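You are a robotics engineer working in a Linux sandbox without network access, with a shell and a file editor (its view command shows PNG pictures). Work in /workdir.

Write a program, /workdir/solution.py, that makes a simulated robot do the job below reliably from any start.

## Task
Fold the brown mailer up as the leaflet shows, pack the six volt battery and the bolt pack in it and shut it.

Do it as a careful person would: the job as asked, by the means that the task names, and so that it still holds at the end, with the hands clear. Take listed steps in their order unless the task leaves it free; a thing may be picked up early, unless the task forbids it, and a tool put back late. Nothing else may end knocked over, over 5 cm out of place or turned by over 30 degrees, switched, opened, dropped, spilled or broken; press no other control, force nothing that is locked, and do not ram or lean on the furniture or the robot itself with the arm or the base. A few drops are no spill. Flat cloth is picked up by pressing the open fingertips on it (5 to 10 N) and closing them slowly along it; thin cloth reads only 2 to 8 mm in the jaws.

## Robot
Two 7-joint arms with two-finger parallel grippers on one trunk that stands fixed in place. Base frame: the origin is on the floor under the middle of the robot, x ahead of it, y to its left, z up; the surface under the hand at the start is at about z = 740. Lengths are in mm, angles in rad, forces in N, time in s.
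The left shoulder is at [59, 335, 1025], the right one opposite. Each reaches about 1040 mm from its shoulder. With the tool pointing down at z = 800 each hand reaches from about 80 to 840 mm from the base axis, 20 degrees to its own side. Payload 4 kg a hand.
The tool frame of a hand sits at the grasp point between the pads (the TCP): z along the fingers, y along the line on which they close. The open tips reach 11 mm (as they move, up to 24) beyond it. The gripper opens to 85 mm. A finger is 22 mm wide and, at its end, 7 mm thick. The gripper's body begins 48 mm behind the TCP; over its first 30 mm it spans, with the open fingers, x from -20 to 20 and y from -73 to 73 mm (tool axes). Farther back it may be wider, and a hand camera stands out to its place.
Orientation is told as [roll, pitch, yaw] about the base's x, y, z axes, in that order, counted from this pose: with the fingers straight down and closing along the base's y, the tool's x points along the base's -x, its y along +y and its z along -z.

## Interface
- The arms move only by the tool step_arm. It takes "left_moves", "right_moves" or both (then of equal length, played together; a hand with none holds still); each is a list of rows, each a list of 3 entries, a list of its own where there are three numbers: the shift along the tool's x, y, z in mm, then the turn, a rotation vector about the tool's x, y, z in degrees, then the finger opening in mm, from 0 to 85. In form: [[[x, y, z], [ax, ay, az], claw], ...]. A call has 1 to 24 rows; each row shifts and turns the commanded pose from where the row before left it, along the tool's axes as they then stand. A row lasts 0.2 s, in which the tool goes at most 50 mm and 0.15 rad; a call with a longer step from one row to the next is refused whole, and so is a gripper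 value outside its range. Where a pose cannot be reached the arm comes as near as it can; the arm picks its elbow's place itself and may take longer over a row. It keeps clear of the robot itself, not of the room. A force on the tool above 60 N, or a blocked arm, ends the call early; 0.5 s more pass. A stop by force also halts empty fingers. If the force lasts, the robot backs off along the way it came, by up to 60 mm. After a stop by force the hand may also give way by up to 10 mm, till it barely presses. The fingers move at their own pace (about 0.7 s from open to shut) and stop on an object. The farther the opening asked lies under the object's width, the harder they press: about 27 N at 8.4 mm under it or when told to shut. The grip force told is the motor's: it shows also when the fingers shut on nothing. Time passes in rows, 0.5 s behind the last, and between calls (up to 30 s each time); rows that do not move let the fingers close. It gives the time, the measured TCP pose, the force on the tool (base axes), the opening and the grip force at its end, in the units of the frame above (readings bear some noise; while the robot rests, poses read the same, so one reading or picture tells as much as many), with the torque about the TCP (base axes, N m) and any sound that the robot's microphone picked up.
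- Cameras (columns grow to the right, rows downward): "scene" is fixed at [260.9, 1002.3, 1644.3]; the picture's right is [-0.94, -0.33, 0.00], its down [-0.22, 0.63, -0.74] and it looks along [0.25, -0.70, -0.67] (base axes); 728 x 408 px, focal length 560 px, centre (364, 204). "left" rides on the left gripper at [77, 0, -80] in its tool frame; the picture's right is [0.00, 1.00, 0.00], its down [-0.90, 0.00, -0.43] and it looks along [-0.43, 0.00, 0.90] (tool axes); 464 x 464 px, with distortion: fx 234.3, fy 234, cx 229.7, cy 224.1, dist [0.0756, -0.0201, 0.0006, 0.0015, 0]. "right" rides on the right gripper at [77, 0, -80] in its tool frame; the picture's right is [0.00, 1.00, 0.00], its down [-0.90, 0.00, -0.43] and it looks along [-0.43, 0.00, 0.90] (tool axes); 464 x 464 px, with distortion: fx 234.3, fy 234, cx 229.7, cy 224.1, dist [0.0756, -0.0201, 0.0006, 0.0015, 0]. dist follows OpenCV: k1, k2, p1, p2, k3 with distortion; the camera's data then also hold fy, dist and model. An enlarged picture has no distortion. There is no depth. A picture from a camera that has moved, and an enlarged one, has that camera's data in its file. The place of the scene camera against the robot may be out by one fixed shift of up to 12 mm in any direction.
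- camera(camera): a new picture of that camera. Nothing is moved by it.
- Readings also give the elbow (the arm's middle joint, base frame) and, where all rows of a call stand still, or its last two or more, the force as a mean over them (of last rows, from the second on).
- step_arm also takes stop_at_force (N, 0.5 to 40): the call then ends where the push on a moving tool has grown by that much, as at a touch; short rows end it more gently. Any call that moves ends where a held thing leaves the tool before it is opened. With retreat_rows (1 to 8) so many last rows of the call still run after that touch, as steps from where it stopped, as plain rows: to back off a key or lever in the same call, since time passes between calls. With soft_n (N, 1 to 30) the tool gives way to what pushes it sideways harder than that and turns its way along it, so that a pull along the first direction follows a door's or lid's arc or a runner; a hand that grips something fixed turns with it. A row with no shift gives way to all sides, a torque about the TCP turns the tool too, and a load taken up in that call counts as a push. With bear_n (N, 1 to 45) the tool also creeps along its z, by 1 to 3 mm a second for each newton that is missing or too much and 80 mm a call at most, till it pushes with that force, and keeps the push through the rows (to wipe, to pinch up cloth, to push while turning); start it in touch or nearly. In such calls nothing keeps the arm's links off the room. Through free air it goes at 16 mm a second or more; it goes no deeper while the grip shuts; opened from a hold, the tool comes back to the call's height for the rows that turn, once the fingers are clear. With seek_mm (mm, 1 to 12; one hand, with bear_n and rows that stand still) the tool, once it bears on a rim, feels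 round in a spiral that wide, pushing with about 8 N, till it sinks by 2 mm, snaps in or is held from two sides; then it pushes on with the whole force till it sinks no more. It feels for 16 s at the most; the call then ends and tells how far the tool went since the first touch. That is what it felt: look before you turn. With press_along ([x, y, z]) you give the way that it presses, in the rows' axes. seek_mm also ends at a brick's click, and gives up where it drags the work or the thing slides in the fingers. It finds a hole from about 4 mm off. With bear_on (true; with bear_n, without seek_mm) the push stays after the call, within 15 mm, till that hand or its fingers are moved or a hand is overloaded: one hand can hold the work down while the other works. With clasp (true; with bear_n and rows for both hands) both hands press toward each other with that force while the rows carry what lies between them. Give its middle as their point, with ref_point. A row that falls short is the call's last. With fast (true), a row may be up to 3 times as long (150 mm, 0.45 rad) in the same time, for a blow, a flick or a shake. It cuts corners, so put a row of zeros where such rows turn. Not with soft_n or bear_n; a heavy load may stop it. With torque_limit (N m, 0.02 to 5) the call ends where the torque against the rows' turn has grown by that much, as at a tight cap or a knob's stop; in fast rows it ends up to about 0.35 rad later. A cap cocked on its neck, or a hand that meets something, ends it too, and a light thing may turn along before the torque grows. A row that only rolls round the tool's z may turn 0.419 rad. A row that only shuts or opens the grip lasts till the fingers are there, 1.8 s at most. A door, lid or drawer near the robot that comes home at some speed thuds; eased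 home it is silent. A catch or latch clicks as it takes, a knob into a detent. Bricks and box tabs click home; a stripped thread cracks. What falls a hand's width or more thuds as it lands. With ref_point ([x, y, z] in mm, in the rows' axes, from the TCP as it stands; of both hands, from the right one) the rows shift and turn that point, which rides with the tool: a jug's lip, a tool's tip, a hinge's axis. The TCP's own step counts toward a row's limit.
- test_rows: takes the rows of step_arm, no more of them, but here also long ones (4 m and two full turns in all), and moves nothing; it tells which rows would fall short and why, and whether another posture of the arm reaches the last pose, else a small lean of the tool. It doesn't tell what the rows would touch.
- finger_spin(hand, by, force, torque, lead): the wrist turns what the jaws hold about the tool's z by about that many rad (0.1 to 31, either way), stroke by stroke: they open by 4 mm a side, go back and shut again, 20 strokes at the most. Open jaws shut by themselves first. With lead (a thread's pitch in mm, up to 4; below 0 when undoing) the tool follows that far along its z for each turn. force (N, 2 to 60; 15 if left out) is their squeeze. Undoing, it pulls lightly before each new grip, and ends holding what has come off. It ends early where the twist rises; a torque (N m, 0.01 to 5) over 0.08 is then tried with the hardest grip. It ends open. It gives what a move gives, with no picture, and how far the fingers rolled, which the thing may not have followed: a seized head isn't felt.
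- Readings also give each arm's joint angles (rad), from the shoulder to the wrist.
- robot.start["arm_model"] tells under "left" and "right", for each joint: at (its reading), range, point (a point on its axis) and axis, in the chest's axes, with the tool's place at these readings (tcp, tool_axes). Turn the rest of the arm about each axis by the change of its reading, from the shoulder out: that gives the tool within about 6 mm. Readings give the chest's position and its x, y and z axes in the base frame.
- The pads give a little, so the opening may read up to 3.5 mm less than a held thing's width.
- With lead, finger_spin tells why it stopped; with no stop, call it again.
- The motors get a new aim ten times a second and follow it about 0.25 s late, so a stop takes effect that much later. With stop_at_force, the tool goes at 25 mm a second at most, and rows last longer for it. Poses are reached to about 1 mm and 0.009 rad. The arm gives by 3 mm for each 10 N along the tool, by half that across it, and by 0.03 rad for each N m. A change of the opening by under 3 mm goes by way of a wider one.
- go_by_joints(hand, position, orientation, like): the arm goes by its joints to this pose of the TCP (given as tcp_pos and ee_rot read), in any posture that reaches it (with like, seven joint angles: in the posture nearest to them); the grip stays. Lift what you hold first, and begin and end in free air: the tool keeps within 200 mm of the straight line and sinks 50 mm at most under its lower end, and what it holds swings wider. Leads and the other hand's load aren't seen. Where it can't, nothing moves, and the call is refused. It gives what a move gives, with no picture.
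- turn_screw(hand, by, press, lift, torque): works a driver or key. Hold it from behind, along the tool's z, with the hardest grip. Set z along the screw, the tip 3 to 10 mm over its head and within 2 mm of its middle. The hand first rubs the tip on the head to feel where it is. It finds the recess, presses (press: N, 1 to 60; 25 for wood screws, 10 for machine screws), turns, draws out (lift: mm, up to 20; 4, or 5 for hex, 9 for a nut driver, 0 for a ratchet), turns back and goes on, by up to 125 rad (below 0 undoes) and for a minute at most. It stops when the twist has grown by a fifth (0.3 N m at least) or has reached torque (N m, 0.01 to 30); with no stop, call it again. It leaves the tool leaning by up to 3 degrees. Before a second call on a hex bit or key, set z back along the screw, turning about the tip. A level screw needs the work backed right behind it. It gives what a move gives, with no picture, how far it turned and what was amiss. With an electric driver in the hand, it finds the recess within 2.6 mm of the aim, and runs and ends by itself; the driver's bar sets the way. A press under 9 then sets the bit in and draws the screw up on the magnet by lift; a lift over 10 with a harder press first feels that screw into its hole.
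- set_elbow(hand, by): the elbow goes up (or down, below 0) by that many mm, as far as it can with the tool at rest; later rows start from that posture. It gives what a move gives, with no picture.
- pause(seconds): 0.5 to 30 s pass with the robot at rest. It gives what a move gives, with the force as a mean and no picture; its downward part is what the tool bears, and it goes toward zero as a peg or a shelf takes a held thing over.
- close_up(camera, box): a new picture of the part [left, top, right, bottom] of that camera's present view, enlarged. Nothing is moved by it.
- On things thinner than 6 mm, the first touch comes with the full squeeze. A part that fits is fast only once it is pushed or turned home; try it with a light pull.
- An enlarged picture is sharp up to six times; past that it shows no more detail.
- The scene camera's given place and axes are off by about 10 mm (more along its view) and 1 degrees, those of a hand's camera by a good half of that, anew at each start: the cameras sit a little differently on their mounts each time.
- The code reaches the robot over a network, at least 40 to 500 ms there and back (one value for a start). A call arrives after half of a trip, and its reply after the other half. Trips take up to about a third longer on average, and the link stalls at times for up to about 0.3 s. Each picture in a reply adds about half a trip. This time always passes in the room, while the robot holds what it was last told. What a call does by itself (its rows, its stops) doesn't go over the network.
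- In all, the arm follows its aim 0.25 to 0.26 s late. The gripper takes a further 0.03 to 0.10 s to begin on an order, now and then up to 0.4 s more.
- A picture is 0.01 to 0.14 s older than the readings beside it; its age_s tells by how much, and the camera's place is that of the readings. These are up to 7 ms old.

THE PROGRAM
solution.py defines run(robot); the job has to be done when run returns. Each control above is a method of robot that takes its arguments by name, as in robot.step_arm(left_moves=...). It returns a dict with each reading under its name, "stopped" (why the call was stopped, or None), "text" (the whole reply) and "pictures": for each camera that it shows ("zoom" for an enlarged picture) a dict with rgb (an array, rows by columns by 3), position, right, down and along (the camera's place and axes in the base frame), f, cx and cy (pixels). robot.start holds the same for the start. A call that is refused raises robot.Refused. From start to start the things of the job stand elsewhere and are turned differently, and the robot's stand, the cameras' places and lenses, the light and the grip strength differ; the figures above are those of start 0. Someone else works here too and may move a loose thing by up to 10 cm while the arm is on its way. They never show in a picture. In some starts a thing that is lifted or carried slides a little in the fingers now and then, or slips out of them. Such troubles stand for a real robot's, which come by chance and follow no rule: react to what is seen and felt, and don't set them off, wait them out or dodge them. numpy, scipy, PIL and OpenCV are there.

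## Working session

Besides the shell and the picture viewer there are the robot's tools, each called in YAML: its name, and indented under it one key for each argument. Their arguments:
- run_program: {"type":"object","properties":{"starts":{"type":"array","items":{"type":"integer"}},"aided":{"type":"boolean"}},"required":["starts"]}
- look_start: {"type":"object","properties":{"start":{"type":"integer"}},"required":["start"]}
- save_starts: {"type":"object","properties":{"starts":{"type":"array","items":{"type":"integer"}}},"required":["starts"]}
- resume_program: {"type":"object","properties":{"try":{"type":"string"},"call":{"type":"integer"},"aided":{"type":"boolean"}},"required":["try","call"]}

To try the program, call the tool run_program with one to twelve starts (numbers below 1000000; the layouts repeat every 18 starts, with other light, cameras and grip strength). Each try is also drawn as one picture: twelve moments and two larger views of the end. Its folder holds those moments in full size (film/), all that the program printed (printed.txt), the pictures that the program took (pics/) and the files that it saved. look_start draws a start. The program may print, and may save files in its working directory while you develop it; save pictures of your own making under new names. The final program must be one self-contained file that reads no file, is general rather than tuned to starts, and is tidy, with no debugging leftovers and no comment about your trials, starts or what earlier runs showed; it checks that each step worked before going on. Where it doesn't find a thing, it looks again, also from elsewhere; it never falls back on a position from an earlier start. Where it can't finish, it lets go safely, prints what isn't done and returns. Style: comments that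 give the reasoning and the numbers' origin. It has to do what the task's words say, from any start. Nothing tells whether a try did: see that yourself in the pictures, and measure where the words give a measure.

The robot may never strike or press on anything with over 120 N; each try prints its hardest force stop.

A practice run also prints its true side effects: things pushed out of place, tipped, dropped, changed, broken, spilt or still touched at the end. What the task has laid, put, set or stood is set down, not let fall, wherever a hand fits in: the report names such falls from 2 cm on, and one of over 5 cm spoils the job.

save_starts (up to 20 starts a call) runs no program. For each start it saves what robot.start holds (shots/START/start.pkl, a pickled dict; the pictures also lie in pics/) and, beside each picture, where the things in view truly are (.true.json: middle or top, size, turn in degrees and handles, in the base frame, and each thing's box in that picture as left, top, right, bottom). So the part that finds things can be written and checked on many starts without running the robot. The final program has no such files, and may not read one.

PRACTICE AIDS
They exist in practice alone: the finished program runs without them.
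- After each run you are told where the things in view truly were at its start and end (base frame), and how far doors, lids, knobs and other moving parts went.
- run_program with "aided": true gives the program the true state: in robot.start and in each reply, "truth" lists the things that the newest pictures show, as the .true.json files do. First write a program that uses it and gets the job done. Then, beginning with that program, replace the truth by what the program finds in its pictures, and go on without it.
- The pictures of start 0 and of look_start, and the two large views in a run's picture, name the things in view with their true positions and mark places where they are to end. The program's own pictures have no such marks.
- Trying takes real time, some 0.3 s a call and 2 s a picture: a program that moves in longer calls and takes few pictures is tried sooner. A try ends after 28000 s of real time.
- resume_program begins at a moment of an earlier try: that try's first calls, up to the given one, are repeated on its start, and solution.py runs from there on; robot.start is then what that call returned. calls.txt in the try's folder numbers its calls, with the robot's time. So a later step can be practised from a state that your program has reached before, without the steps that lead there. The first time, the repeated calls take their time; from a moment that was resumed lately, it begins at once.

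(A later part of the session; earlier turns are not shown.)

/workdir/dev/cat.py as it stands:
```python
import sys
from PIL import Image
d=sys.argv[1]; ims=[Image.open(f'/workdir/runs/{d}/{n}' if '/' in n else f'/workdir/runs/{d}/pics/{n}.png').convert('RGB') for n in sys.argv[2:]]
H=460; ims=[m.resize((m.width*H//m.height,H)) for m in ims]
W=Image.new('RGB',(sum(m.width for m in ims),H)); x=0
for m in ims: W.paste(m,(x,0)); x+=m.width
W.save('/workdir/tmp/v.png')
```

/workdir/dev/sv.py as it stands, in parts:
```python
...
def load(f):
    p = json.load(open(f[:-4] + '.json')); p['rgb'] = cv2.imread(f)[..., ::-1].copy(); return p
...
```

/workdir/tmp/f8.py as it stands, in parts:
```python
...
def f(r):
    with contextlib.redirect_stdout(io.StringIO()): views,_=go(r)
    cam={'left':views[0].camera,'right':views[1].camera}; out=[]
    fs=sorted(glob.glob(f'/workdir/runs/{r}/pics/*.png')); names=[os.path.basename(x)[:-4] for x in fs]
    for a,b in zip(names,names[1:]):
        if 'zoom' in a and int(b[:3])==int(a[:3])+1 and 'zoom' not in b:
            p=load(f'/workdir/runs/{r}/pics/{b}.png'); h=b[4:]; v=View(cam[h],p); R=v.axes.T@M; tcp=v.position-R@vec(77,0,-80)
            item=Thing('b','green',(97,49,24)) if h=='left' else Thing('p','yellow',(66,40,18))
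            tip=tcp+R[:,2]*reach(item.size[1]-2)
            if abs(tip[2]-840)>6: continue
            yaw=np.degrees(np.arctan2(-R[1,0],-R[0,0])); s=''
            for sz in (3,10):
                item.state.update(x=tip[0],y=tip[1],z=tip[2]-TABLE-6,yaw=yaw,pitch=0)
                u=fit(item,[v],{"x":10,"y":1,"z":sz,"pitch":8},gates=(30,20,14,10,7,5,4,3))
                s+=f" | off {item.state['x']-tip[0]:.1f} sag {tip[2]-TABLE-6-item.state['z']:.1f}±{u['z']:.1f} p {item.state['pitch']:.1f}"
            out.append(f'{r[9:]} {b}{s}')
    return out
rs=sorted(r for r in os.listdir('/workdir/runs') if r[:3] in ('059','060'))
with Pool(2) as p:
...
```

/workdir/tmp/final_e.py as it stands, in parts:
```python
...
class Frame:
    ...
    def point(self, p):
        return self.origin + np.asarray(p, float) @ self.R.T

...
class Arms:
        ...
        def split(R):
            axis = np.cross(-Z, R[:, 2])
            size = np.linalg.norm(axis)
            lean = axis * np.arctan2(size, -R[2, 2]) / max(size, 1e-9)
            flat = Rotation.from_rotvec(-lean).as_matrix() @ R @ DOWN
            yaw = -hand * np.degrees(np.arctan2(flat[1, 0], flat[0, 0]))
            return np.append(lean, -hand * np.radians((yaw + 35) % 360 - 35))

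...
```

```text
truly, parts that move: brown mailer tuck flap turns from 90 (shut) to 0 (open) degrees: -0 at the start, -0 to 115.9 on the way, 88.3 at the end; brown mailer lid turns from 90 (shut) to 0 (open) degrees: -0 at the start, -3.5 to 91.4 on the way, 91.3 at the end; brown mailer left lid wing turns from 90 (shut) to 0 (open) degrees: 0 at the start, 0 to 163.8 on the way, 94.7 at the end; brown mailer right lid wing turns from 90 (shut) to 0 (open) degrees: 0 at the start, -0.5 to 162.2 on the way, 94.3 at the end; brown mailer back wall turns from 90 (shut) to 0 (open) degrees: -0 at the start, -0.3 to 148.8 on the way, 91.1 at the end; brown mailer left front ear turns from 90 (shut) to 0 (open) degrees: -0 at the start, -27.9 to 157.7 on the way, 89.5 at the end; brown mailer left back ear turns from 90 (shut) to 0 (open) degrees: 0 at the start, -30.5 to 160 on the way, 89.5 at the end; brown mailer left outer wall turns from 90 (shut) to 0 (open) degrees: -0 at the start, -2.5 to 90.4 on the way, 89.6 at the end
The mailer is folded, packed and shut.

start 3008: the program ran to its end; ended at 752 s after 436 calls; force stops 0; side effects: none; picture: runs/061_start3008/film.png
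truly, at the start (base frame, mm): brown mailer middle [553.0, -25.0, 741.0], turned -150.0 degrees; six volt battery middle [577.0, 260.0, 752.0], turned 119.0 degrees; brown mailer inside top [554.0, -29.0, 743.0], turned -150.0 degrees; bolt pack middle [510.0, -361.0, 749.0], turned -67.0 degrees; brown mailer right lid wing middle [546.0, -230.0, 741.0], turned to 0.0 degrees (shut 90.0, open 0.0); brown mailer right back ear middle [497.0, -157.0, 741.0], turned to 0.0 degrees (shut 90.0, open 0.0); brown mailer left front ear middle [608.0, 106.0, 741.0], turned to -0.0 degrees (shut 90.0, open 0.0); brown mailer front wall middle [509.0, 51.0, 741.0], turned to 0.0 degrees (shut 90.0, open 0.0); brown mailer right wall top middle [409.0, -107.0, 741.0], turned to 0.0 degrees (shut 90.0, open 0.0); brown mailer right inner wall middle [377.0, -126.0, 741.0], turned to 0.0 degrees (shut 90.0, open 0.0); brown mailer right outer wall middle [442.0, -89.0, 741.0], turned to -0.0 degrees (shut 90.0, open 0.0); brown mailer lid middle [639.0, -177.0, 741.0], turned to -0.0 degrees (shut 90.0, open 0.0); brown mailer back wall middle [596.0, -102.0, 741.0], turned to -0.0 degrees (shut 90.0, open 0.0); brown mailer tuck flap middle [680.0, -249.0, 741.0], turned to -0.0 degrees (shut 90.0, open 0.0); brown mailer left outer wall middle [663.0, 38.0, 741.0], turned to -0.0 degrees (shut 90.0, open 0.0); brown mailer right front ear middle [411.0, -7.0, 741.0], turned to -0.0 degrees (shut 90.0, open 0.0)
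truly, at the end (base frame, mm): brown mailer middle [493.0, -1.0, 741.0], turned -89.0 degrees; brown mailer left wall top middle [492.0, 89.0, 810.0], turned to 89.0 degrees (shut 90.0, open 0.0); brown mailer right wall top middle [495.0, -91.0, 810.0], turned to 88.4 degrees (shut 90.0, open 0.0); brown mailer left outer wall middle [491.0, 93.0, 776.0], turned to 89.6 degrees (shut 90.0, open 0.0); brown mailer right outer wall middle [495.0, -94.0, 776.0], turned to 89.6 degrees (shut 90.0, open 0.0); brown mailer left inner wall middle [492.0, 85.0, 776.0], turned to 90.4 degrees (shut 90.0, open 0.0); brown mailer right inner wall middle [495.0, -87.0, 776.0], turned to 91.0 degrees (shut 90.0, open 0.0); brown mailer left lid wing middle [493.0, 79.0, 782.0], turned to 94.3 degrees (shut 90.0, open 0.0); brown mailer lid middle [494.0, -1.0, 807.0], turned to 91.4 degrees (shut 90.0, open 0.0); brown mailer tuck flap middle [442.0, -2.0, 774.0], turned to 88.3 degrees (shut 90.0, open 0.0); brown mailer front wall middle [439.0, -2.0, 775.0], turned to 89.0 degrees (shut 90.0, open 0.0); brown mailer back wall middle [547.0, 0.0, 776.0], turned to 91.1 degrees (shut 90.0, open 0.0); leaflet middle [907.0, 71.0, 873.0], turned -89.0 degrees
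truly, parts that move: brown mailer right lid wing turns from 90 (shut) to 0 (open) degrees: 0 at the start, 0 to 160.2 on the way, 93 at the end; brown mailer right back ear turns from 90 (shut) to 0 (open) degrees: 0 at the start, -41.4 to 157.2 on the way, 90 at the end; brown mailer left front ear turns from 90 (shut) to 0 (open) degrees: -0 at the start, -25.7 to 161.9 on the way, 89.5 at the end; brown mailer front wall turns from 90 (shut) to 0 (open) degrees: 0 at the start, 0 to 145.9 on the way, 89 at the end; brown mailer right wall top turns from 90 (shut) to 0 (open) degrees: 0 at the start, 0 to 97.9 on the way, 88.4 at the end; brown mailer right inner wall turns from 90 (shut) to 0 (open) degrees: 0 at the start, 0 to 109.9 on the way, 91 at the end; brown mailer right outer wall turns from 90 (shut) to 0 (open) degrees: -0 at the start, -0 to 90.4 on the way, 89.6 at the end; brown mailer lid turns from 90 (shut) to 0 (open) degrees: -0 at the start, -4.3 to 91.4 on the way, 91.4 at the end
The mailer is folded, packed and shut.

start 3009: the program ran to its end; ended at 704 s after 449 calls; force stops 0; side effects: none; picture: runs/061_start3009/film.png
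truly, at the start (base frame, mm): brown mailer middle [446.0, 52.0, 741.0], turned -104.0 degrees; six volt battery middle [625.0, 312.0, 752.0], turned 91.0 degrees; brown mailer inside top [450.0, 51.0, 743.0], turned -104.0 degrees; bolt pack middle [345.0, -230.0, 749.0], turned 114.0 degrees; brown mailer left inner wall middle [495.0, 248.0, 741.0], turned to 0.0 degrees (shut 90.0, open 0.0); brown mailer left wall top middle [486.0, 212.0, 741.0], turned to 0.0 degrees (shut 90.0, open 0.0); brown mailer right inner wall middle [396.0, -143.0, 741.0], turned to 0.0 degrees (shut 90.0, open 0.0); brown mailer right wall top middle [405.0, -108.0, 741.0], turned to 0.0 degrees (shut 90.0, open 0.0); brown mailer left outer wall middle [477.0, 176.0, 741.0], turned to -0.0 degrees (shut 90.0, open 0.0); brown mailer right outer wall middle [415.0, -72.0, 741.0], turned to -0.0 degrees (shut 90.0, open 0.0); brown mailer right back ear middle [502.0, -79.0, 741.0], turned to 0.0 degrees (shut 90.0, open 0.0); brown mailer left front ear middle [389.0, 184.0, 741.0], turned to -0.0 degrees (shut 90.0, open 0.0); brown mailer left back ear middle [557.0, 141.0, 741.0], turned to 0.0 degrees (shut 90.0, open 0.0); brown mailer right front ear middle [334.0, -37.0, 741.0], turned to -0.0 degrees (shut 90.0, open 0.0); brown mailer right lid wing middle [588.0, -94.0, 741.0], turned to 0.0 degrees (shut 90.0, open 0.0); brown mailer back wall middle [531.0, 31.0, 741.0], turned to -0.0 degrees (shut 90.0, open 0.0)
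truly, at the end (base frame, mm): brown mailer middle [493.0, -2.0, 741.0], turned -87.0 degrees; brown mailer left wall top middle [488.0, 88.0, 809.0], turned to 90.8 degrees (shut 90.0, open 0.0); brown mailer right wall top middle [498.0, -92.0, 809.0], turned to 92.1 degrees (shut 90.0, open 0.0); brown mailer left outer wall middle [488.0, 92.0, 776.0], turned to 89.6 degrees (shut 90.0, open 0.0); brown mailer right outer wall middle [498.0, -95.0, 776.0], turned to 89.6 degrees (shut 90.0, open 0.0); brown mailer left inner wall middle [488.0, 85.0, 776.0], turned to 88.6 degrees (shut 90.0, open 0.0); brown mailer left front ear middle [458.0, 87.0, 774.0], turned to 89.5 degrees (shut 90.0, open 0.0); brown mailer right inner wall middle [498.0, -88.0, 776.0], turned to 87.3 degrees (shut 90.0, open 0.0); brown mailer left lid wing middle [490.0, 79.0, 782.0], turned to 94.0 degrees (shut 90.0, open 0.0); brown mailer lid middle [493.0, -2.0, 807.0], turned to 91.4 degrees (shut 90.0, open 0.0); brown mailer back wall middle [546.0, 1.0, 776.0], turned to 91.1 degrees (shut 90.0, open 0.0); brown mailer tuck flap middle [442.0, -4.0, 774.0], turned to 88.3 degrees (shut 90.0, open 0.0); brown mailer front wall middle [439.0, -5.0, 775.0], turned to 89.1 degrees (shut 90.0, open 0.0); leaflet middle [835.0, -60.0, 873.0], turned -91.0 degrees; masking tape middle [860.0, -440.0, 752.0], turned -78.0 degrees; sticky notes middle [850.0, 490.0, 745.0], turned -99.0 degrees
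truly, parts that move: brown mailer left inner wall turns from 90 (shut) to 0 (open) degrees: 0 at the start, 0 to 110.1 on the way, 88.6 at the end; brown mailer left wall top turns from 90 (shut) to 0 (open) degrees: 0 at the start, -0.9 to 98.8 on the way, 90.8 at the end; brown mailer right inner wall turns from 90 (shut) to 0 (open) degrees: 0 at the start, 0 to 108.9 on the way, 87.3 at the end; brown mailer right wall top turns from 90 (shut) to 0 (open) degrees: 0 at the start, 0 to 98 on the way, 92.1 at the end; brown mailer left outer wall turns from 90 (shut) to 0 (open) degrees: -0 at the start, -2.7 to 90.4 on the way, 89.6 at the end; brown mailer right outer wall turns from 90 (shut) to 0 (open) degrees: -0 at the start, -0 to 90.4 on the way, 89.6 at the end; brown mailer right back ear turns from 90 (shut) to 0 (open) degrees: 0 at the start, -39.9 to 158.8 on the way, 90 at the end; brown mailer left front ear turns from 90 (shut) to 0 (open) degrees: -0 at the start, -25.3 to 157.5 on the way, 89.5 at the end
The mailer is folded, packed and shut.

start 3010: the program ran to its end; ended at 734 s after 433 calls; force stops 0; side effects: none; picture: runs/061_start3010/film.png
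truly, at the start (base frame, mm): brown mailer middle [511.0, -87.0, 741.0], turned 104.0 degrees; six volt battery middle [596.0, 203.0, 752.0], turned 3.0 degrees; brown mailer inside top [508.0, -88.0, 743.0], turned 104.0 degrees; bolt pack middle [591.0, -408.0, 749.0], turned 173.0 degrees; brown mailer right wall top middle [472.0, 74.0, 741.0], turned to 0.0 degrees (shut 90.0, open 0.0); brown mailer right inner wall middle [463.0, 109.0, 741.0], turned to 0.0 degrees (shut 90.0, open 0.0); brown mailer right outer wall middle [481.0, 37.0, 741.0], turned to -0.0 degrees (shut 90.0, open 0.0); brown mailer right back ear middle [400.0, 3.0, 741.0], turned to 0.0 degrees (shut 90.0, open 0.0); brown mailer left inner wall middle [560.0, -282.0, 741.0], turned to 0.0 degrees (shut 90.0, open 0.0); brown mailer right front ear middle [568.0, 45.0, 741.0], turned to -0.0 degrees (shut 90.0, open 0.0); brown mailer left wall top middle [551.0, -247.0, 741.0], turned to 0.0 degrees (shut 90.0, open 0.0); brown mailer right lid wing middle [317.0, -24.0, 741.0], turned to 0.0 degrees (shut 90.0, open 0.0); brown mailer left outer wall middle [542.0, -210.0, 741.0], turned to -0.0 degrees (shut 90.0, open 0.0); brown mailer back wall middle [426.0, -108.0, 741.0], turned to -0.0 degrees (shut 90.0, open 0.0); brown mailer left back ear middle [455.0, -218.0, 741.0], turned to 0.0 degrees (shut 90.0, open 0.0); brown mailer front wall middle [597.0, -66.0, 741.0], turned to 0.0 degrees (shut 90.0, open 0.0)
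truly, at the end (base frame, mm): brown mailer middle [487.0, -12.0, 741.0], turned -92.0 degrees; brown mailer left wall top middle [490.0, 79.0, 809.0], turned to 91.9 degrees (shut 90.0, open 0.0); brown mailer right wall top middle [485.0, -102.0, 810.0], turned to 90.0 degrees (shut 90.0, open 0.0); brown mailer left outer wall middle [490.0, 82.0, 776.0], turned to 89.6 degrees (shut 90.0, open 0.0); brown mailer right outer wall middle [484.0, -105.0, 776.0], turned to 89.6 degrees (shut 90.0, open 0.0); brown mailer left front ear middle [458.0, 79.0, 775.0], turned to 89.5 degrees (shut 90.0, open 0.0); brown mailer left inner wall middle [490.0, 75.0, 776.0], turned to 87.5 degrees (shut 90.0, open 0.0); brown mailer right inner wall middle [485.0, -98.0, 776.0], turned to 89.4 degrees (shut 90.0, open 0.0); brown mailer right front ear middle [453.0, -101.0, 775.0], turned to 89.9 degrees (shut 90.0, open 0.0); brown mailer right lid wing middle [486.0, -92.0, 782.0], turned to 94.0 degrees (shut 90.0, open 0.0); brown mailer lid middle [487.0, -12.0, 807.0], turned to 91.3 degrees (shut 90.0, open 0.0); brown mailer tuck flap middle [436.0, -10.0, 774.0], turned to 88.3 degrees (shut 90.0, open 0.0); brown mailer front wall middle [432.0, -10.0, 775.0], turned to 87.3 degrees (shut 90.0, open 0.0); brown mailer back wall middle [541.0, -13.0, 776.0], turned to 91.1 degrees (shut 90.0, open 0.0); leaflet middle [813.0, -38.0, 873.0], turned -88.0 degrees; sticky notes middle [850.0, 340.0, 745.0], turned -99.0 degrees
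truly, parts that move: brown mailer right wall top turns from 90 (shut) to 0 (open) degrees: 0 at the start, 0 to 98.1 on the way, 90 at the end; brown mailer right inner wall turns from 90 (shut) to 0 (open) degrees: 0 at the start, 0 to 109.3 on the way, 89.4 at the end; brown mailer right outer wall turns from 90 (shut) to 0 (open) degrees: -0 at the start, -0 to 90.4 on the way, 89.6 at the end; brown mailer right back ear turns from 90 (shut) to 0 (open) degrees: 0 at the start, -40.8 to 158 on the way, 90 at the end; brown mailer left inner wall turns from 90 (shut) to 0 (open) degrees: 0 at the start, 0 to 109.9 on the way, 87.5 at the end; brown mailer right front ear turns from 90 (shut) to 0 (open) degrees: -0 at the start, -25.9 to 155.9 on the way, 89.9 at the end; brown mailer left wall top turns from 90 (shut) to 0 (open) degrees: 0 at the start, -0.9 to 98.8 on the way, 91.9 at the end; brown mailer right lid wing turns from 90 (shut) to 0 (open) degrees: 0 at the start, 0 to 161.3 on the way, 94 at the end
The mailer is folded, packed and shut.

start 3011: the program ran to its end; ended at 720 s after 445 calls; force stops 0; side effects: none; picture: runs/061_start3011/film.png
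truly, at the start (base frame, mm): brown mailer middle [347.0, 9.0, 741.0], turned -78.0 degrees; six volt battery middle [414.0, 269.0, 752.0], turned -146.0 degrees; brown mailer inside top [351.0, 10.0, 743.0], turned -78.0 degrees; bolt pack middle [533.0, -317.0, 749.0], turned 25.0 degrees; brown mailer right inner wall middle [388.0, -189.0, 741.0], turned to 0.0 degrees (shut 90.0, open 0.0); brown mailer right back ear middle [455.0, -85.0, 741.0], turned to 0.0 degrees (shut 90.0, open 0.0); brown mailer right wall top middle [381.0, -153.0, 741.0], turned to 0.0 degrees (shut 90.0, open 0.0); brown mailer right lid wing middle [539.0, -60.0, 741.0], turned to 0.0 degrees (shut 90.0, open 0.0); brown mailer left lid wing middle [496.0, 149.0, 741.0], turned to 0.0 degrees (shut 90.0, open 0.0); brown mailer right outer wall middle [373.0, -116.0, 741.0], turned to -0.0 degrees (shut 90.0, open 0.0); brown mailer left back ear middle [408.0, 138.0, 741.0], turned to 0.0 degrees (shut 90.0, open 0.0); brown mailer left inner wall middle [306.0, 206.0, 741.0], turned to 0.0 degrees (shut 90.0, open 0.0); brown mailer left wall top middle [313.0, 170.0, 741.0], turned to 0.0 degrees (shut 90.0, open 0.0); brown mailer lid middle [518.0, 44.0, 741.0], turned to -0.0 degrees (shut 90.0, open 0.0); brown mailer left outer wall middle [321.0, 134.0, 741.0], turned to -0.0 degrees (shut 90.0, open 0.0); brown mailer right front ear middle [286.0, -120.0, 741.0], turned to -0.0 degrees (shut 90.0, open 0.0)
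truly, at the end (base frame, mm): brown mailer middle [448.0, -4.0, 741.0], turned -88.0 degrees; brown mailer left wall top middle [445.0, 87.0, 810.0], turned to 88.9 degrees (shut 90.0, open 0.0); brown mailer right wall top middle [452.0, -94.0, 809.0], turned to 92.5 degrees (shut 90.0, open 0.0); brown mailer left outer wall middle [445.0, 90.0, 776.0], turned to 89.6 degrees (shut 90.0, open 0.0); brown mailer right outer wall middle [452.0, -97.0, 776.0], turned to 89.6 degrees (shut 90.0, open 0.0); brown mailer left inner wall middle [445.0, 83.0, 776.0], turned to 90.5 degrees (shut 90.0, open 0.0); brown mailer right front ear middle [422.0, -95.0, 775.0], turned to 89.9 degrees (shut 90.0, open 0.0); brown mailer right inner wall middle [452.0, -90.0, 776.0], turned to 86.9 degrees (shut 90.0, open 0.0); brown mailer left lid wing middle [447.0, 76.0, 782.0], turned to 94.6 degrees (shut 90.0, open 0.0); brown mailer lid middle [449.0, -4.0, 807.0], turned to 91.3 degrees (shut 90.0, open 0.0); brown mailer back wall middle [502.0, -1.0, 776.0], turned to 91.1 degrees (shut 90.0, open 0.0); brown mailer tuck flap middle [397.0, -6.0, 774.0], turned to 88.3 degrees (shut 90.0, open 0.0); brown mailer front wall middle [394.0, -6.0, 775.0], turned to 88.9 degrees (shut 90.0, open 0.0); leaflet middle [764.0, 44.0, 873.0], turned -97.0 degrees; sticky notes middle [800.0, 390.0, 745.0], turned -99.0 degrees
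truly, parts that move: brown mailer right inner wall turns from 90 (shut) to 0 (open) degrees: 0 at the start, 0 to 110 on the way, 86.9 at the end; brown mailer right back ear turns from 90 (shut) to 0 (open) degrees: 0 at the start, -35.1 to 156.6 on the way, 90 at the end; brown mailer right wall top turns from 90 (shut) to 0 (open) degrees: 0 at the start, 0 to 99 on the way, 92.5 at the end; brown mailer right lid wing turns from 90 (shut) to 0 (open) degrees: 0 at the start, 0 to 165.9 on the way, 94.5 at the end; brown mailer left lid wing turns from 90 (shut) to 0 (open) degrees: 0 at the start, 0 to 163.6 on the way, 94.6 at the end; brown mailer right outer wall turns from 90 (shut) to 0 (open) degrees: -0 at the start, -0.1 to 90.4 on the way, 89.6 at the end; brown mailer left back ear turns from 90 (shut) to 0 (open) degrees: 0 at the start, -35.1 to 154.6 on the way, 89.5 at the end; brown mailer left inner wall turns from 90 (shut) to 0 (open) degrees: 0 at the start, 0 to 108.8 on the way, 90.5 at the end
The mailer is folded, packed and shut.

start 3012: the program ran to its end; ended at 779 s after 441 calls; force stops 0; side effects: none; picture: runs/061_start3012/film.png
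truly, at the start (base frame, mm): brown mailer middle [406.0, 19.0, 741.0], turned -91.0 degrees; six volt battery middle [580.0, 340.0, 752.0], turned -140.0 degrees; brown mailer inside top [410.0, 19.0, 743.0], turned -91.0 degrees; bolt pack middle [452.0, -278.0, 749.0], turned -20.0 degrees; brown mailer right inner wall middle [402.0, -183.0, 741.0], turned to 0.0 degrees (shut 90.0, open 0.0); brown mailer right wall top middle [403.0, -146.0, 741.0], turned to 0.0 degrees (shut 90.0, open 0.0); brown mailer right back ear middle [490.0, -97.0, 741.0], turned to 0.0 degrees (shut 90.0, open 0.0); brown mailer right outer wall middle [403.0, -109.0, 741.0], turned to -0.0 degrees (shut 90.0, open 0.0); brown mailer right lid wing middle [578.0, -92.0, 741.0], turned to 0.0 degrees (shut 90.0, open 0.0); brown mailer left inner wall middle [410.0, 220.0, 741.0], turned to 0.0 degrees (shut 90.0, open 0.0); brown mailer left wall top middle [409.0, 183.0, 741.0], turned to 0.0 degrees (shut 90.0, open 0.0); brown mailer left back ear middle [495.0, 131.0, 741.0], turned to 0.0 degrees (shut 90.0, open 0.0); brown mailer right front ear middle [317.0, -94.0, 741.0], turned to -0.0 degrees (shut 90.0, open 0.0); brown mailer left lid wing middle [582.0, 122.0, 741.0], turned to 0.0 degrees (shut 90.0, open 0.0); brown mailer left outer wall middle [408.0, 146.0, 741.0], turned to -0.0 degrees (shut 90.0, open 0.0); brown mailer back wall middle [494.0, 17.0, 741.0], turned to -0.0 degrees (shut 90.0, open 0.0)
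truly, at the end (base frame, mm): brown mailer middle [488.0, -8.0, 741.0], turned -88.0 degrees; brown mailer left wall top middle [484.0, 83.0, 809.0], turned to 91.1 degrees (shut 90.0, open 0.0); brown mailer right wall top middle [491.0, -98.0, 809.0], turned to 90.9 degrees (shut 90.0, open 0.0); brown mailer left outer wall middle [484.0, 86.0, 776.0], turned to 89.6 degrees (shut 90.0, open 0.0); brown mailer right outer wall middle [491.0, -101.0, 776.0], turned to 89.6 degrees (shut 90.0, open 0.0); brown mailer left inner wall middle [484.0, 79.0, 776.0], turned to 88.3 degrees (shut 90.0, open 0.0); brown mailer right front ear middle [460.0, -99.0, 775.0], turned to 89.8 degrees (shut 90.0, open 0.0); brown mailer left front ear middle [453.0, 81.0, 775.0], turned to 89.5 degrees (shut 90.0, open 0.0); brown mailer right inner wall middle [491.0, -94.0, 776.0], turned to 88.5 degrees (shut 90.0, open 0.0); brown mailer left lid wing middle [486.0, 73.0, 782.0], turned to 93.3 degrees (shut 90.0, open 0.0); brown mailer right lid wing middle [492.0, -88.0, 782.0], turned to 93.1 degrees (shut 90.0, open 0.0); brown mailer lid middle [488.0, -8.0, 807.0], turned to 91.3 degrees (shut 90.0, open 0.0); brown mailer back wall middle [541.0, -6.0, 776.0], turned to 91.1 degrees (shut 90.0, open 0.0); brown mailer tuck flap middle [436.0, -10.0, 774.0], turned to 88.3 degrees (shut 90.0, open 0.0); brown mailer front wall middle [433.0, -10.0, 775.0], turned to 88.3 degrees (shut 90.0, open 0.0); leaflet middle [797.0, -52.0, 873.0], turned -104.0 degrees
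truly, parts that move: brown mailer right inner wall turns from 90 (shut) to 0 (open) degrees: 0 at the start, 0 to 110 on the way, 88.5 at the end; brown mailer right wall top turns from 90 (shut) to 0 (open) degrees: 0 at the start, 0 to 98.7 on the way, 90.9 at the end; brown mailer right back ear turns from 90 (shut) to 0 (open) degrees: 0 at the start, -43.5 to 157.9 on the way, 89.8 at the end; brown mailer right outer wall turns from 90 (shut) to 0 (open) degrees: -0 at the start, -0.1 to 90.4 on the way, 89.6 at the end; brown mailer right lid wing turns from 90 (shut) to 0 (open) degrees: 0 at the start, 0 to 161.8 on the way, 93.1 at the end; brown mailer left inner wall turns from 90 (shut) to 0 (open) degrees: 0 at the start, 0 to 109.4 on the way, 88.3 at the end; brown mailer left wall top turns from 90 (shut) to 0 (open) degrees: 0 at the start, -0.9 to 98.5 on the way, 91.1 at the end; brown mailer left back ear turns from 90 (shut) to 0 (open) degrees: 0 at the start, -43.5 to 157.6 on the way, 89.5 at the end
The mailer is folded, packed and shut.

start 3013: the program ran to its end; ended at 859 s after 458 calls; force stops 0; side effects: none; picture: runs/061_start3013/film.png
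truly, at the start (base frame, mm): brown mailer middle [475.0, 137.0, 741.0], turned 49.0 degrees; six volt battery middle [343.0, 402.0, 752.0], turned -35.0 degrees; brown mailer inside top [472.0, 140.0, 743.0], turned 49.0 degrees; bolt pack middle [468.0, -246.0, 749.0], turned 30.0 degrees; brown mailer right back ear middle [485.0, 280.0, 741.0], turned to 0.0 degrees (shut 90.0, open 0.0); brown mailer right lid wing middle [414.0, 332.0, 741.0], turned to 0.0 degrees (shut 90.0, open 0.0); brown mailer back wall middle [409.0, 195.0, 741.0], turned to -0.0 degrees (shut 90.0, open 0.0); brown mailer right outer wall middle [559.0, 233.0, 741.0], turned to -0.0 degrees (shut 90.0, open 0.0); brown mailer lid middle [344.0, 252.0, 741.0], turned to -0.0 degrees (shut 90.0, open 0.0); brown mailer right wall top middle [583.0, 261.0, 741.0], turned to 0.0 degrees (shut 90.0, open 0.0); brown mailer right inner wall middle [608.0, 289.0, 741.0], turned to 0.0 degrees (shut 90.0, open 0.0); brown mailer tuck flap middle [281.0, 306.0, 741.0], turned to -0.0 degrees (shut 90.0, open 0.0); brown mailer left inner wall middle [343.0, -15.0, 741.0], turned to 0.0 degrees (shut 90.0, open 0.0); brown mailer left wall top middle [367.0, 13.0, 741.0], turned to 0.0 degrees (shut 90.0, open 0.0); brown mailer left outer wall middle [391.0, 41.0, 741.0], turned to -0.0 degrees (shut 90.0, open 0.0); brown mailer right front ear middle [615.0, 166.0, 741.0], turned to -0.0 degrees (shut 90.0, open 0.0)
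truly, at the end (base frame, mm): brown mailer middle [471.0, -6.0, 741.0], turned -90.0 degrees; brown mailer left wall top middle [470.0, 84.0, 809.0], turned to 90.6 degrees (shut 90.0, open 0.0); brown mailer right wall top middle [471.0, -96.0, 809.0], turned to 92.1 degrees (shut 90.0, open 0.0); brown mailer left outer wall middle [470.0, 87.0, 776.0], turned to 89.6 degrees (shut 90.0, open 0.0); brown mailer right outer wall middle [471.0, -100.0, 776.0], turned to 89.6 degrees (shut 90.0, open 0.0); brown mailer left inner wall middle [470.0, 80.0, 776.0], turned to 88.8 degrees (shut 90.0, open 0.0); brown mailer left front ear middle [439.0, 84.0, 775.0], turned to 89.5 degrees (shut 90.0, open 0.0); brown mailer right front ear middle [440.0, -96.0, 775.0], turned to 90.0 degrees (shut 90.0, open 0.0); brown mailer right inner wall middle [471.0, -92.0, 776.0], turned to 87.3 degrees (shut 90.0, open 0.0); brown mailer left lid wing middle [472.0, 74.0, 782.0], turned to 94.1 degrees (shut 90.0, open 0.0); brown mailer right lid wing middle [473.0, -85.0, 782.0], turned to 96.1 degrees (shut 90.0, open 0.0); brown mailer lid middle [471.0, -6.0, 807.0], turned to 91.3 degrees (shut 90.0, open 0.0); brown mailer back wall middle [524.0, -6.0, 776.0], turned to 91.1 degrees (shut 90.0, open 0.0); brown mailer tuck flap middle [419.0, -6.0, 775.0], turned to 88.3 degrees (shut 90.0, open 0.0); brown mailer front wall middle [415.0, -7.0, 775.0], turned to 87.2 degrees (shut 90.0, open 0.0); leaflet middle [816.0, -65.0, 873.0], turned -104.0 degrees
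truly, parts that move: brown mailer right back ear turns from 90 (shut) to 0 (open) degrees: 0 at the start, -44 to 156.5 on the way, 90.1 at the end; brown mailer right lid wing turns from 90 (shut) to 0 (open) degrees: 0 at the start, 0 to 166 on the way, 96.1 at the end; brown mailer back wall turns from 90 (shut) to 0 (open) degrees: -0 at the start, -0.4 to 152 on the way, 91.1 at the end; brown mailer right outer wall turns from 90 (shut) to 0 (open) degrees: -0 at the start, -0 to 90.4 on the way, 89.6 at the end; brown mailer lid turns from 90 (shut) to 0 (open) degrees: -0 at the start, -3.5 to 91.4 on the way, 91.3 at the end; brown mailer right wall top turns from 90 (shut) to 0 (open) degrees: 0 at the start, 0 to 98.9 on the way, 92.1 at the end; brown mailer right inner wall turns from 90 (shut) to 0 (open) degrees: 0 at the start, 0 to 108.9 on the way, 87.3 at the end; brown mailer tuck flap turns from 90 (shut) to 0 (open) degrees: -0 at the start, -0 to 114.8 on the way, 88.3 at the end
The mailer is folded, packed and shut.

start 3014: the program ran to its end; ended at 760 s after 449 calls; force stops 0; side effects: none; picture: runs/061_start3014/film.png
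truly, at the start (base frame, mm): brown mailer middle [535.0, -88.0, 741.0], turned 94.0 degrees; six volt battery middle [382.0, 199.0, 752.0], turned 78.0 degrees; brown mailer inside top [531.0, -88.0, 743.0], turned 94.0 degrees; bolt pack middle [440.0, -371.0, 749.0], turned 16.0 degrees; brown mailer right back ear middle [441.0, 19.0, 741.0], turned to 0.0 degrees (shut 90.0, open 0.0); brown mailer right wall top middle [523.0, 76.0, 741.0], turned to 0.0 degrees (shut 90.0, open 0.0); brown mailer right outer wall middle [526.0, 39.0, 741.0], turned to -0.0 degrees (shut 90.0, open 0.0); brown mailer right inner wall middle [520.0, 113.0, 741.0], turned to 0.0 degrees (shut 90.0, open 0.0); brown mailer right lid wing middle [354.0, 6.0, 741.0], turned to 0.0 degrees (shut 90.0, open 0.0); brown mailer left back ear middle [457.0, -208.0, 741.0], turned to 0.0 degrees (shut 90.0, open 0.0); brown mailer left inner wall middle [550.0, -289.0, 741.0], turned to 0.0 degrees (shut 90.0, open 0.0); brown mailer left wall top middle [548.0, -252.0, 741.0], turned to 0.0 degrees (shut 90.0, open 0.0); brown mailer left outer wall middle [545.0, -215.0, 741.0], turned to -0.0 degrees (shut 90.0, open 0.0); brown mailer back wall middle [447.0, -95.0, 741.0], turned to -0.0 degrees (shut 90.0, open 0.0); brown mailer left lid wing middle [370.0, -208.0, 741.0], turned to 0.0 degrees (shut 90.0, open 0.0); brown mailer right front ear middle [613.0, 32.0, 741.0], turned to -0.0 degrees (shut 90.0, open 0.0)
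truly, at the end (base frame, mm): brown mailer middle [448.0, -7.0, 741.0], turned -88.0 degrees; brown mailer right wall top middle [450.0, -97.0, 809.0], turned to 92.6 degrees (shut 90.0, open 0.0); brown mailer left wall top middle [445.0, 84.0, 810.0], turned to 90.1 degrees (shut 90.0, open 0.0); brown mailer right outer wall middle [450.0, -100.0, 776.0], turned to 89.6 degrees (shut 90.0, open 0.0); brown mailer left outer wall middle [445.0, 87.0, 776.0], turned to 89.6 degrees (shut 90.0, open 0.0); brown mailer right inner wall middle [450.0, -93.0, 776.0], turned to 86.8 degrees (shut 90.0, open 0.0); brown mailer left inner wall middle [445.0, 80.0, 776.0], turned to 89.3 degrees (shut 90.0, open 0.0); brown mailer right lid wing middle [451.0, -87.0, 782.0], turned to 93.8 degrees (shut 90.0, open 0.0); brown mailer lid middle [448.0, -7.0, 807.0], turned to 91.4 degrees (shut 90.0, open 0.0); brown mailer tuck flap middle [396.0, -8.0, 774.0], turned to 88.3 degrees (shut 90.0, open 0.0); brown mailer front wall middle [393.0, -8.0, 775.0], turned to 89.0 degrees (shut 90.0, open 0.0); brown mailer back wall middle [501.0, -5.0, 776.0], turned to 91.1 degrees (shut 90.0, open 0.0); leaflet middle [779.0, -35.0, 873.0], turned -79.0 degrees; sticky notes middle [850.0, 390.0, 745.0], turned -99.0 degrees
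truly, parts that move: brown mailer right back ear turns from 90 (shut) to 0 (open) degrees: 0 at the start, -43.2 to 155.1 on the way, 89.5 at the end; brown mailer right wall top turns from 90 (shut) to 0 (open) degrees: 0 at the start, 0 to 98.4 on the way, 92.6 at the end; brown mailer right outer wall turns from 90 (shut) to 0 (open) degrees: -0 at the start, -0 to 90.4 on the way, 89.6 at the end; brown mailer right inner wall turns from 90 (shut) to 0 (open) degrees: 0 at the start, 0 to 101.5 on the way, 86.8 at the end; brown mailer right lid wing turns from 90 (shut) to 0 (open) degrees: 0 at the start, 0 to 163.6 on the way, 93.8 at the end; brown mailer left back ear turns from 90 (shut) to 0 (open) degrees: 0 at the start, -43.2 to 157.3 on the way, 89.5 at the end; brown mailer left inner wall turns from 90 (shut) to 0 (open) degrees: 0 at the start, 0 to 108 on the way, 89.3 at the end; brown mailer left wall top turns from 90 (shut) to 0 (open) degrees: 0 at the start, -0.9 to 98.6 on the way, 90.1 at the end
The mailer is folded, packed and shut.
```

```bash
cd /workdir && ls runs/061_start2032/pics/*.png | xargs -n1 basename | sed 's/.png//' | awk -F_ '$1>335 && $1<425' | tr '\n' ' '; echo; sed -n '350,380p' runs/061_start2032/calls.txt | tr '\n' ';'
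```

```text
346_left 347_right 348_zoom 351_left 359_left 360_right 361_zoom 362_left 367_left 368_right 369_zoom 371_left 373_left 374_right 375_zoom 378_left 382_left 385_left 392_left 393_right 394_zoom 395_left 401_left 404_left 405_right 406_zoom 409_right 416_left 417_right 418_zoom 419_right 
350 666.6 s close_up;351 667.3 s camera;352 669.3 s step_arm;353 674.0 s step_arm;354 675.3 s step_arm;355 677.5 s step_arm;356 679.5 s step_arm;357 679.9 s camera;358 682.1 s step_arm;359 682.5 s camera;360 683.1 s camera;361 683.6 s close_up;362 686.2 s step_arm;363 687.7 s step_arm;364 688.0 s camera;365 689.4 s step_arm;366 691.9 s step_arm;367 694.2 s step_arm;368 695.3 s step_arm;369 697.3 s step_arm;370 698.6 s step_arm;371 698.9 s camera;372 699.5 s camera;373 700.0 s close_up;374 700.7 s camera;375 703.6 s step_arm;376 707.9 s step_arm;377 709.5 s step_arm;378 711.0 s step_arm;379 712.8 s step_arm;380 713.1 s camera;
```

```bash
cd /workdir && cat > dev/boxes.py <<'E'
# the last picture straight down into the open box, and the last low view, for each try of a run
import sys, glob, json, os
from PIL import Image, ImageDraw
import numpy as np
rs=sorted(glob.glob(f'/workdir/runs/{sys.argv[1]}_start*')); S=300; n=5 if len(rs)<=10 else 6
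W=Image.new('RGB',(S*n,S*2*((len(rs)+n-1)//n)))
for i,r in enumerate(rs):
    js=sorted(glob.glob(r+'/pics/*_right.json')); P=[json.load(open(j))['position'] for j in js]
    top=[j for j,p in zip(js,P) if 1085<p[2]<1100 and abs(p[1])<70 and int(os.path.basename(j)[:3])>300][-1]
    for k,j in enumerate((top,js[-1])):
        m=Image.open(j[:-5]+'.png').convert('RGB')
        m=m.crop((112,60,352,300)).point(lambda v:min(255,int(v*1.6))) if k==0 else m.crop((92,20,372,300))
        m=m.resize((S,S)); ImageDraw.Draw(m).text((4,4),r.split('start')[1],fill='red'); W.paste(m,(S*(i%n),S*(2*(i//n)+k)))
W.save('/workdir/tmp/v.png')
E
python3 dev/boxes.py 061
```

```text
(no output)
```

View /workdir/tmp/v.png

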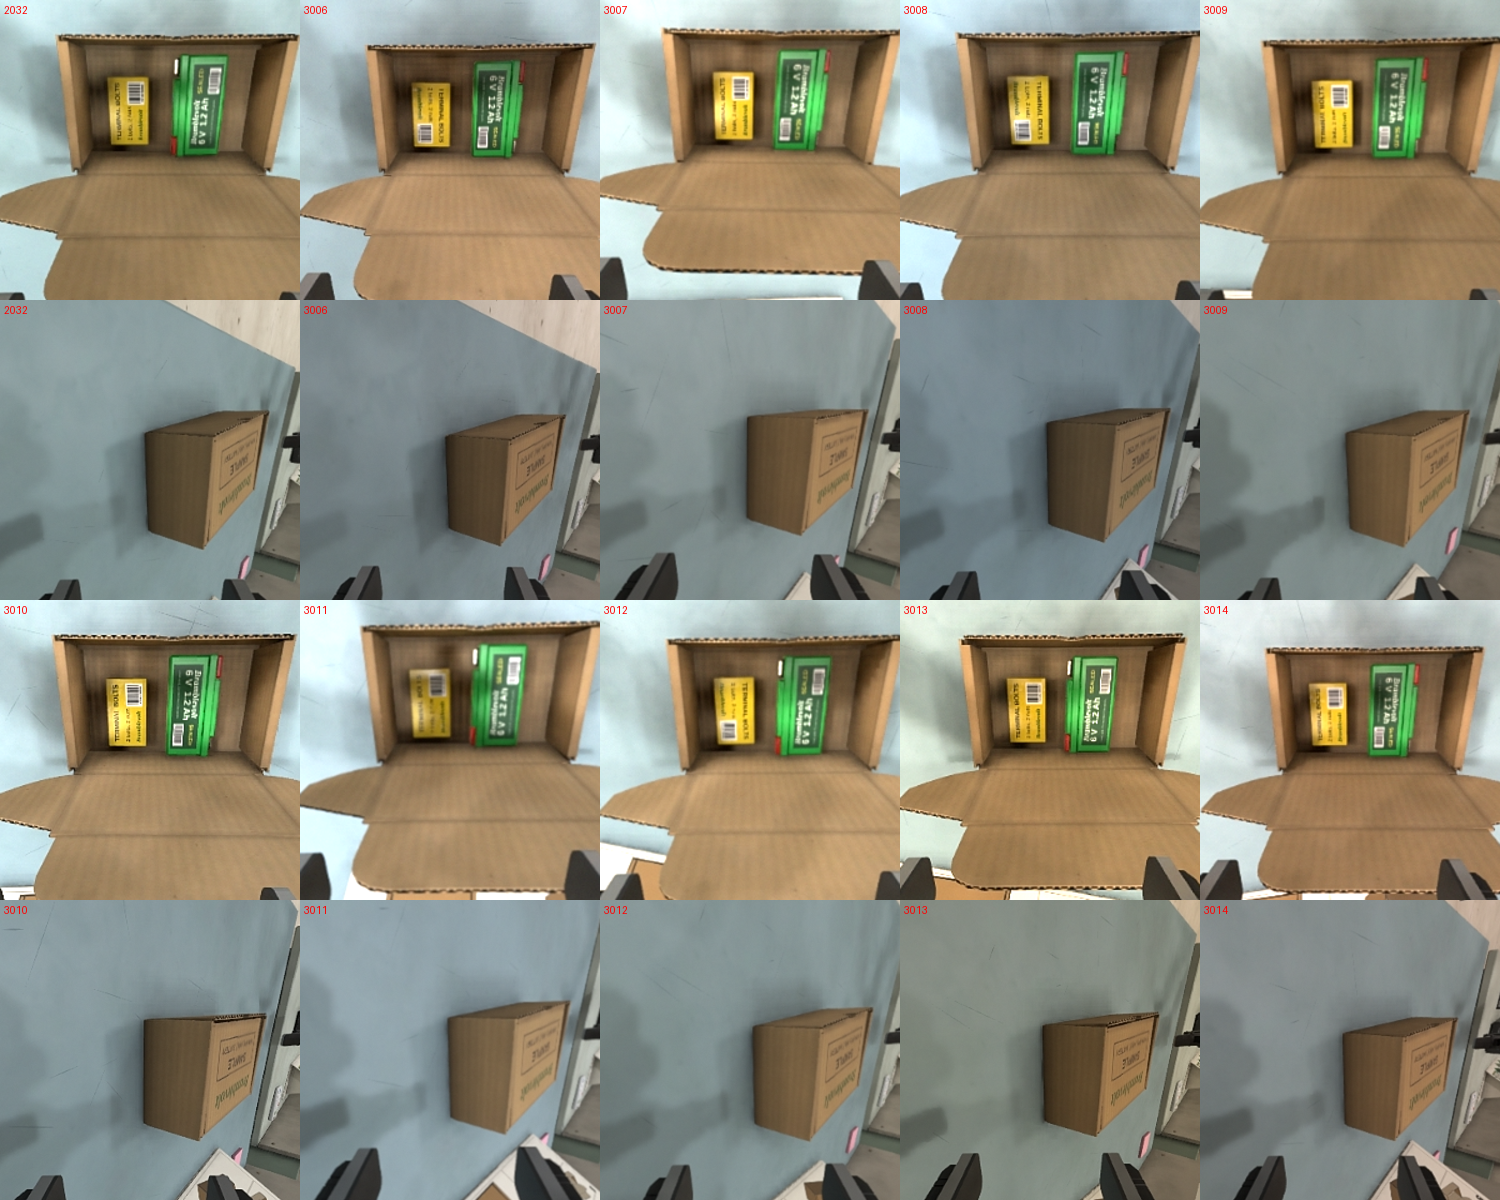

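```bash
cd /workdir && python3 dev/cat.py 061_start2032 362_left 369_zoom 371_left 382_left && python3 -c "
from PIL import Image
m=Image.open('/workdir/tmp/v.png'); m.resize((m.width*3//4,m.height*3//4)).save('/workdir/tmp/v.png')"; sed -i "s/rs=sorted(r for r in os.listdir('\/workdir\/runs') if r\[:3\] in ('059','060'))/rs=sorted(r for r in os.listdir('\/workdir\/runs') if r[:3] in ('061',))/; s/for sz in (3,10)/for sz in (3,)/" tmp/f8.py; python3 tmp/f8.py | grep left
```

```text
2032 362_left | off 1.4 sag 2.5±0.5 p 0.4
2032 395_left | off 1.7 sag 3.8±0.4 p -1.3
3006 346_left | off -0.1 sag 0.6±0.2 p 1.0
3008 349_left | off -5.0 sag -3.3±0.5 p 1.6
3009 362_left | off 0.5 sag 0.9±0.3 p 2.1
3010 345_left | off 0.5 sag -0.0±0.5 p 0.3
3011 356_left | off 3.3 sag 3.7±0.6 p -0.2
3012 353_left | off 3.8 sag 4.9±0.4 p -1.2
3013 372_left | off 3.2 sag 6.3±0.3 p -2.5
3014 359_left | off 0.2 sag 2.0±0.4 p 1.0
```

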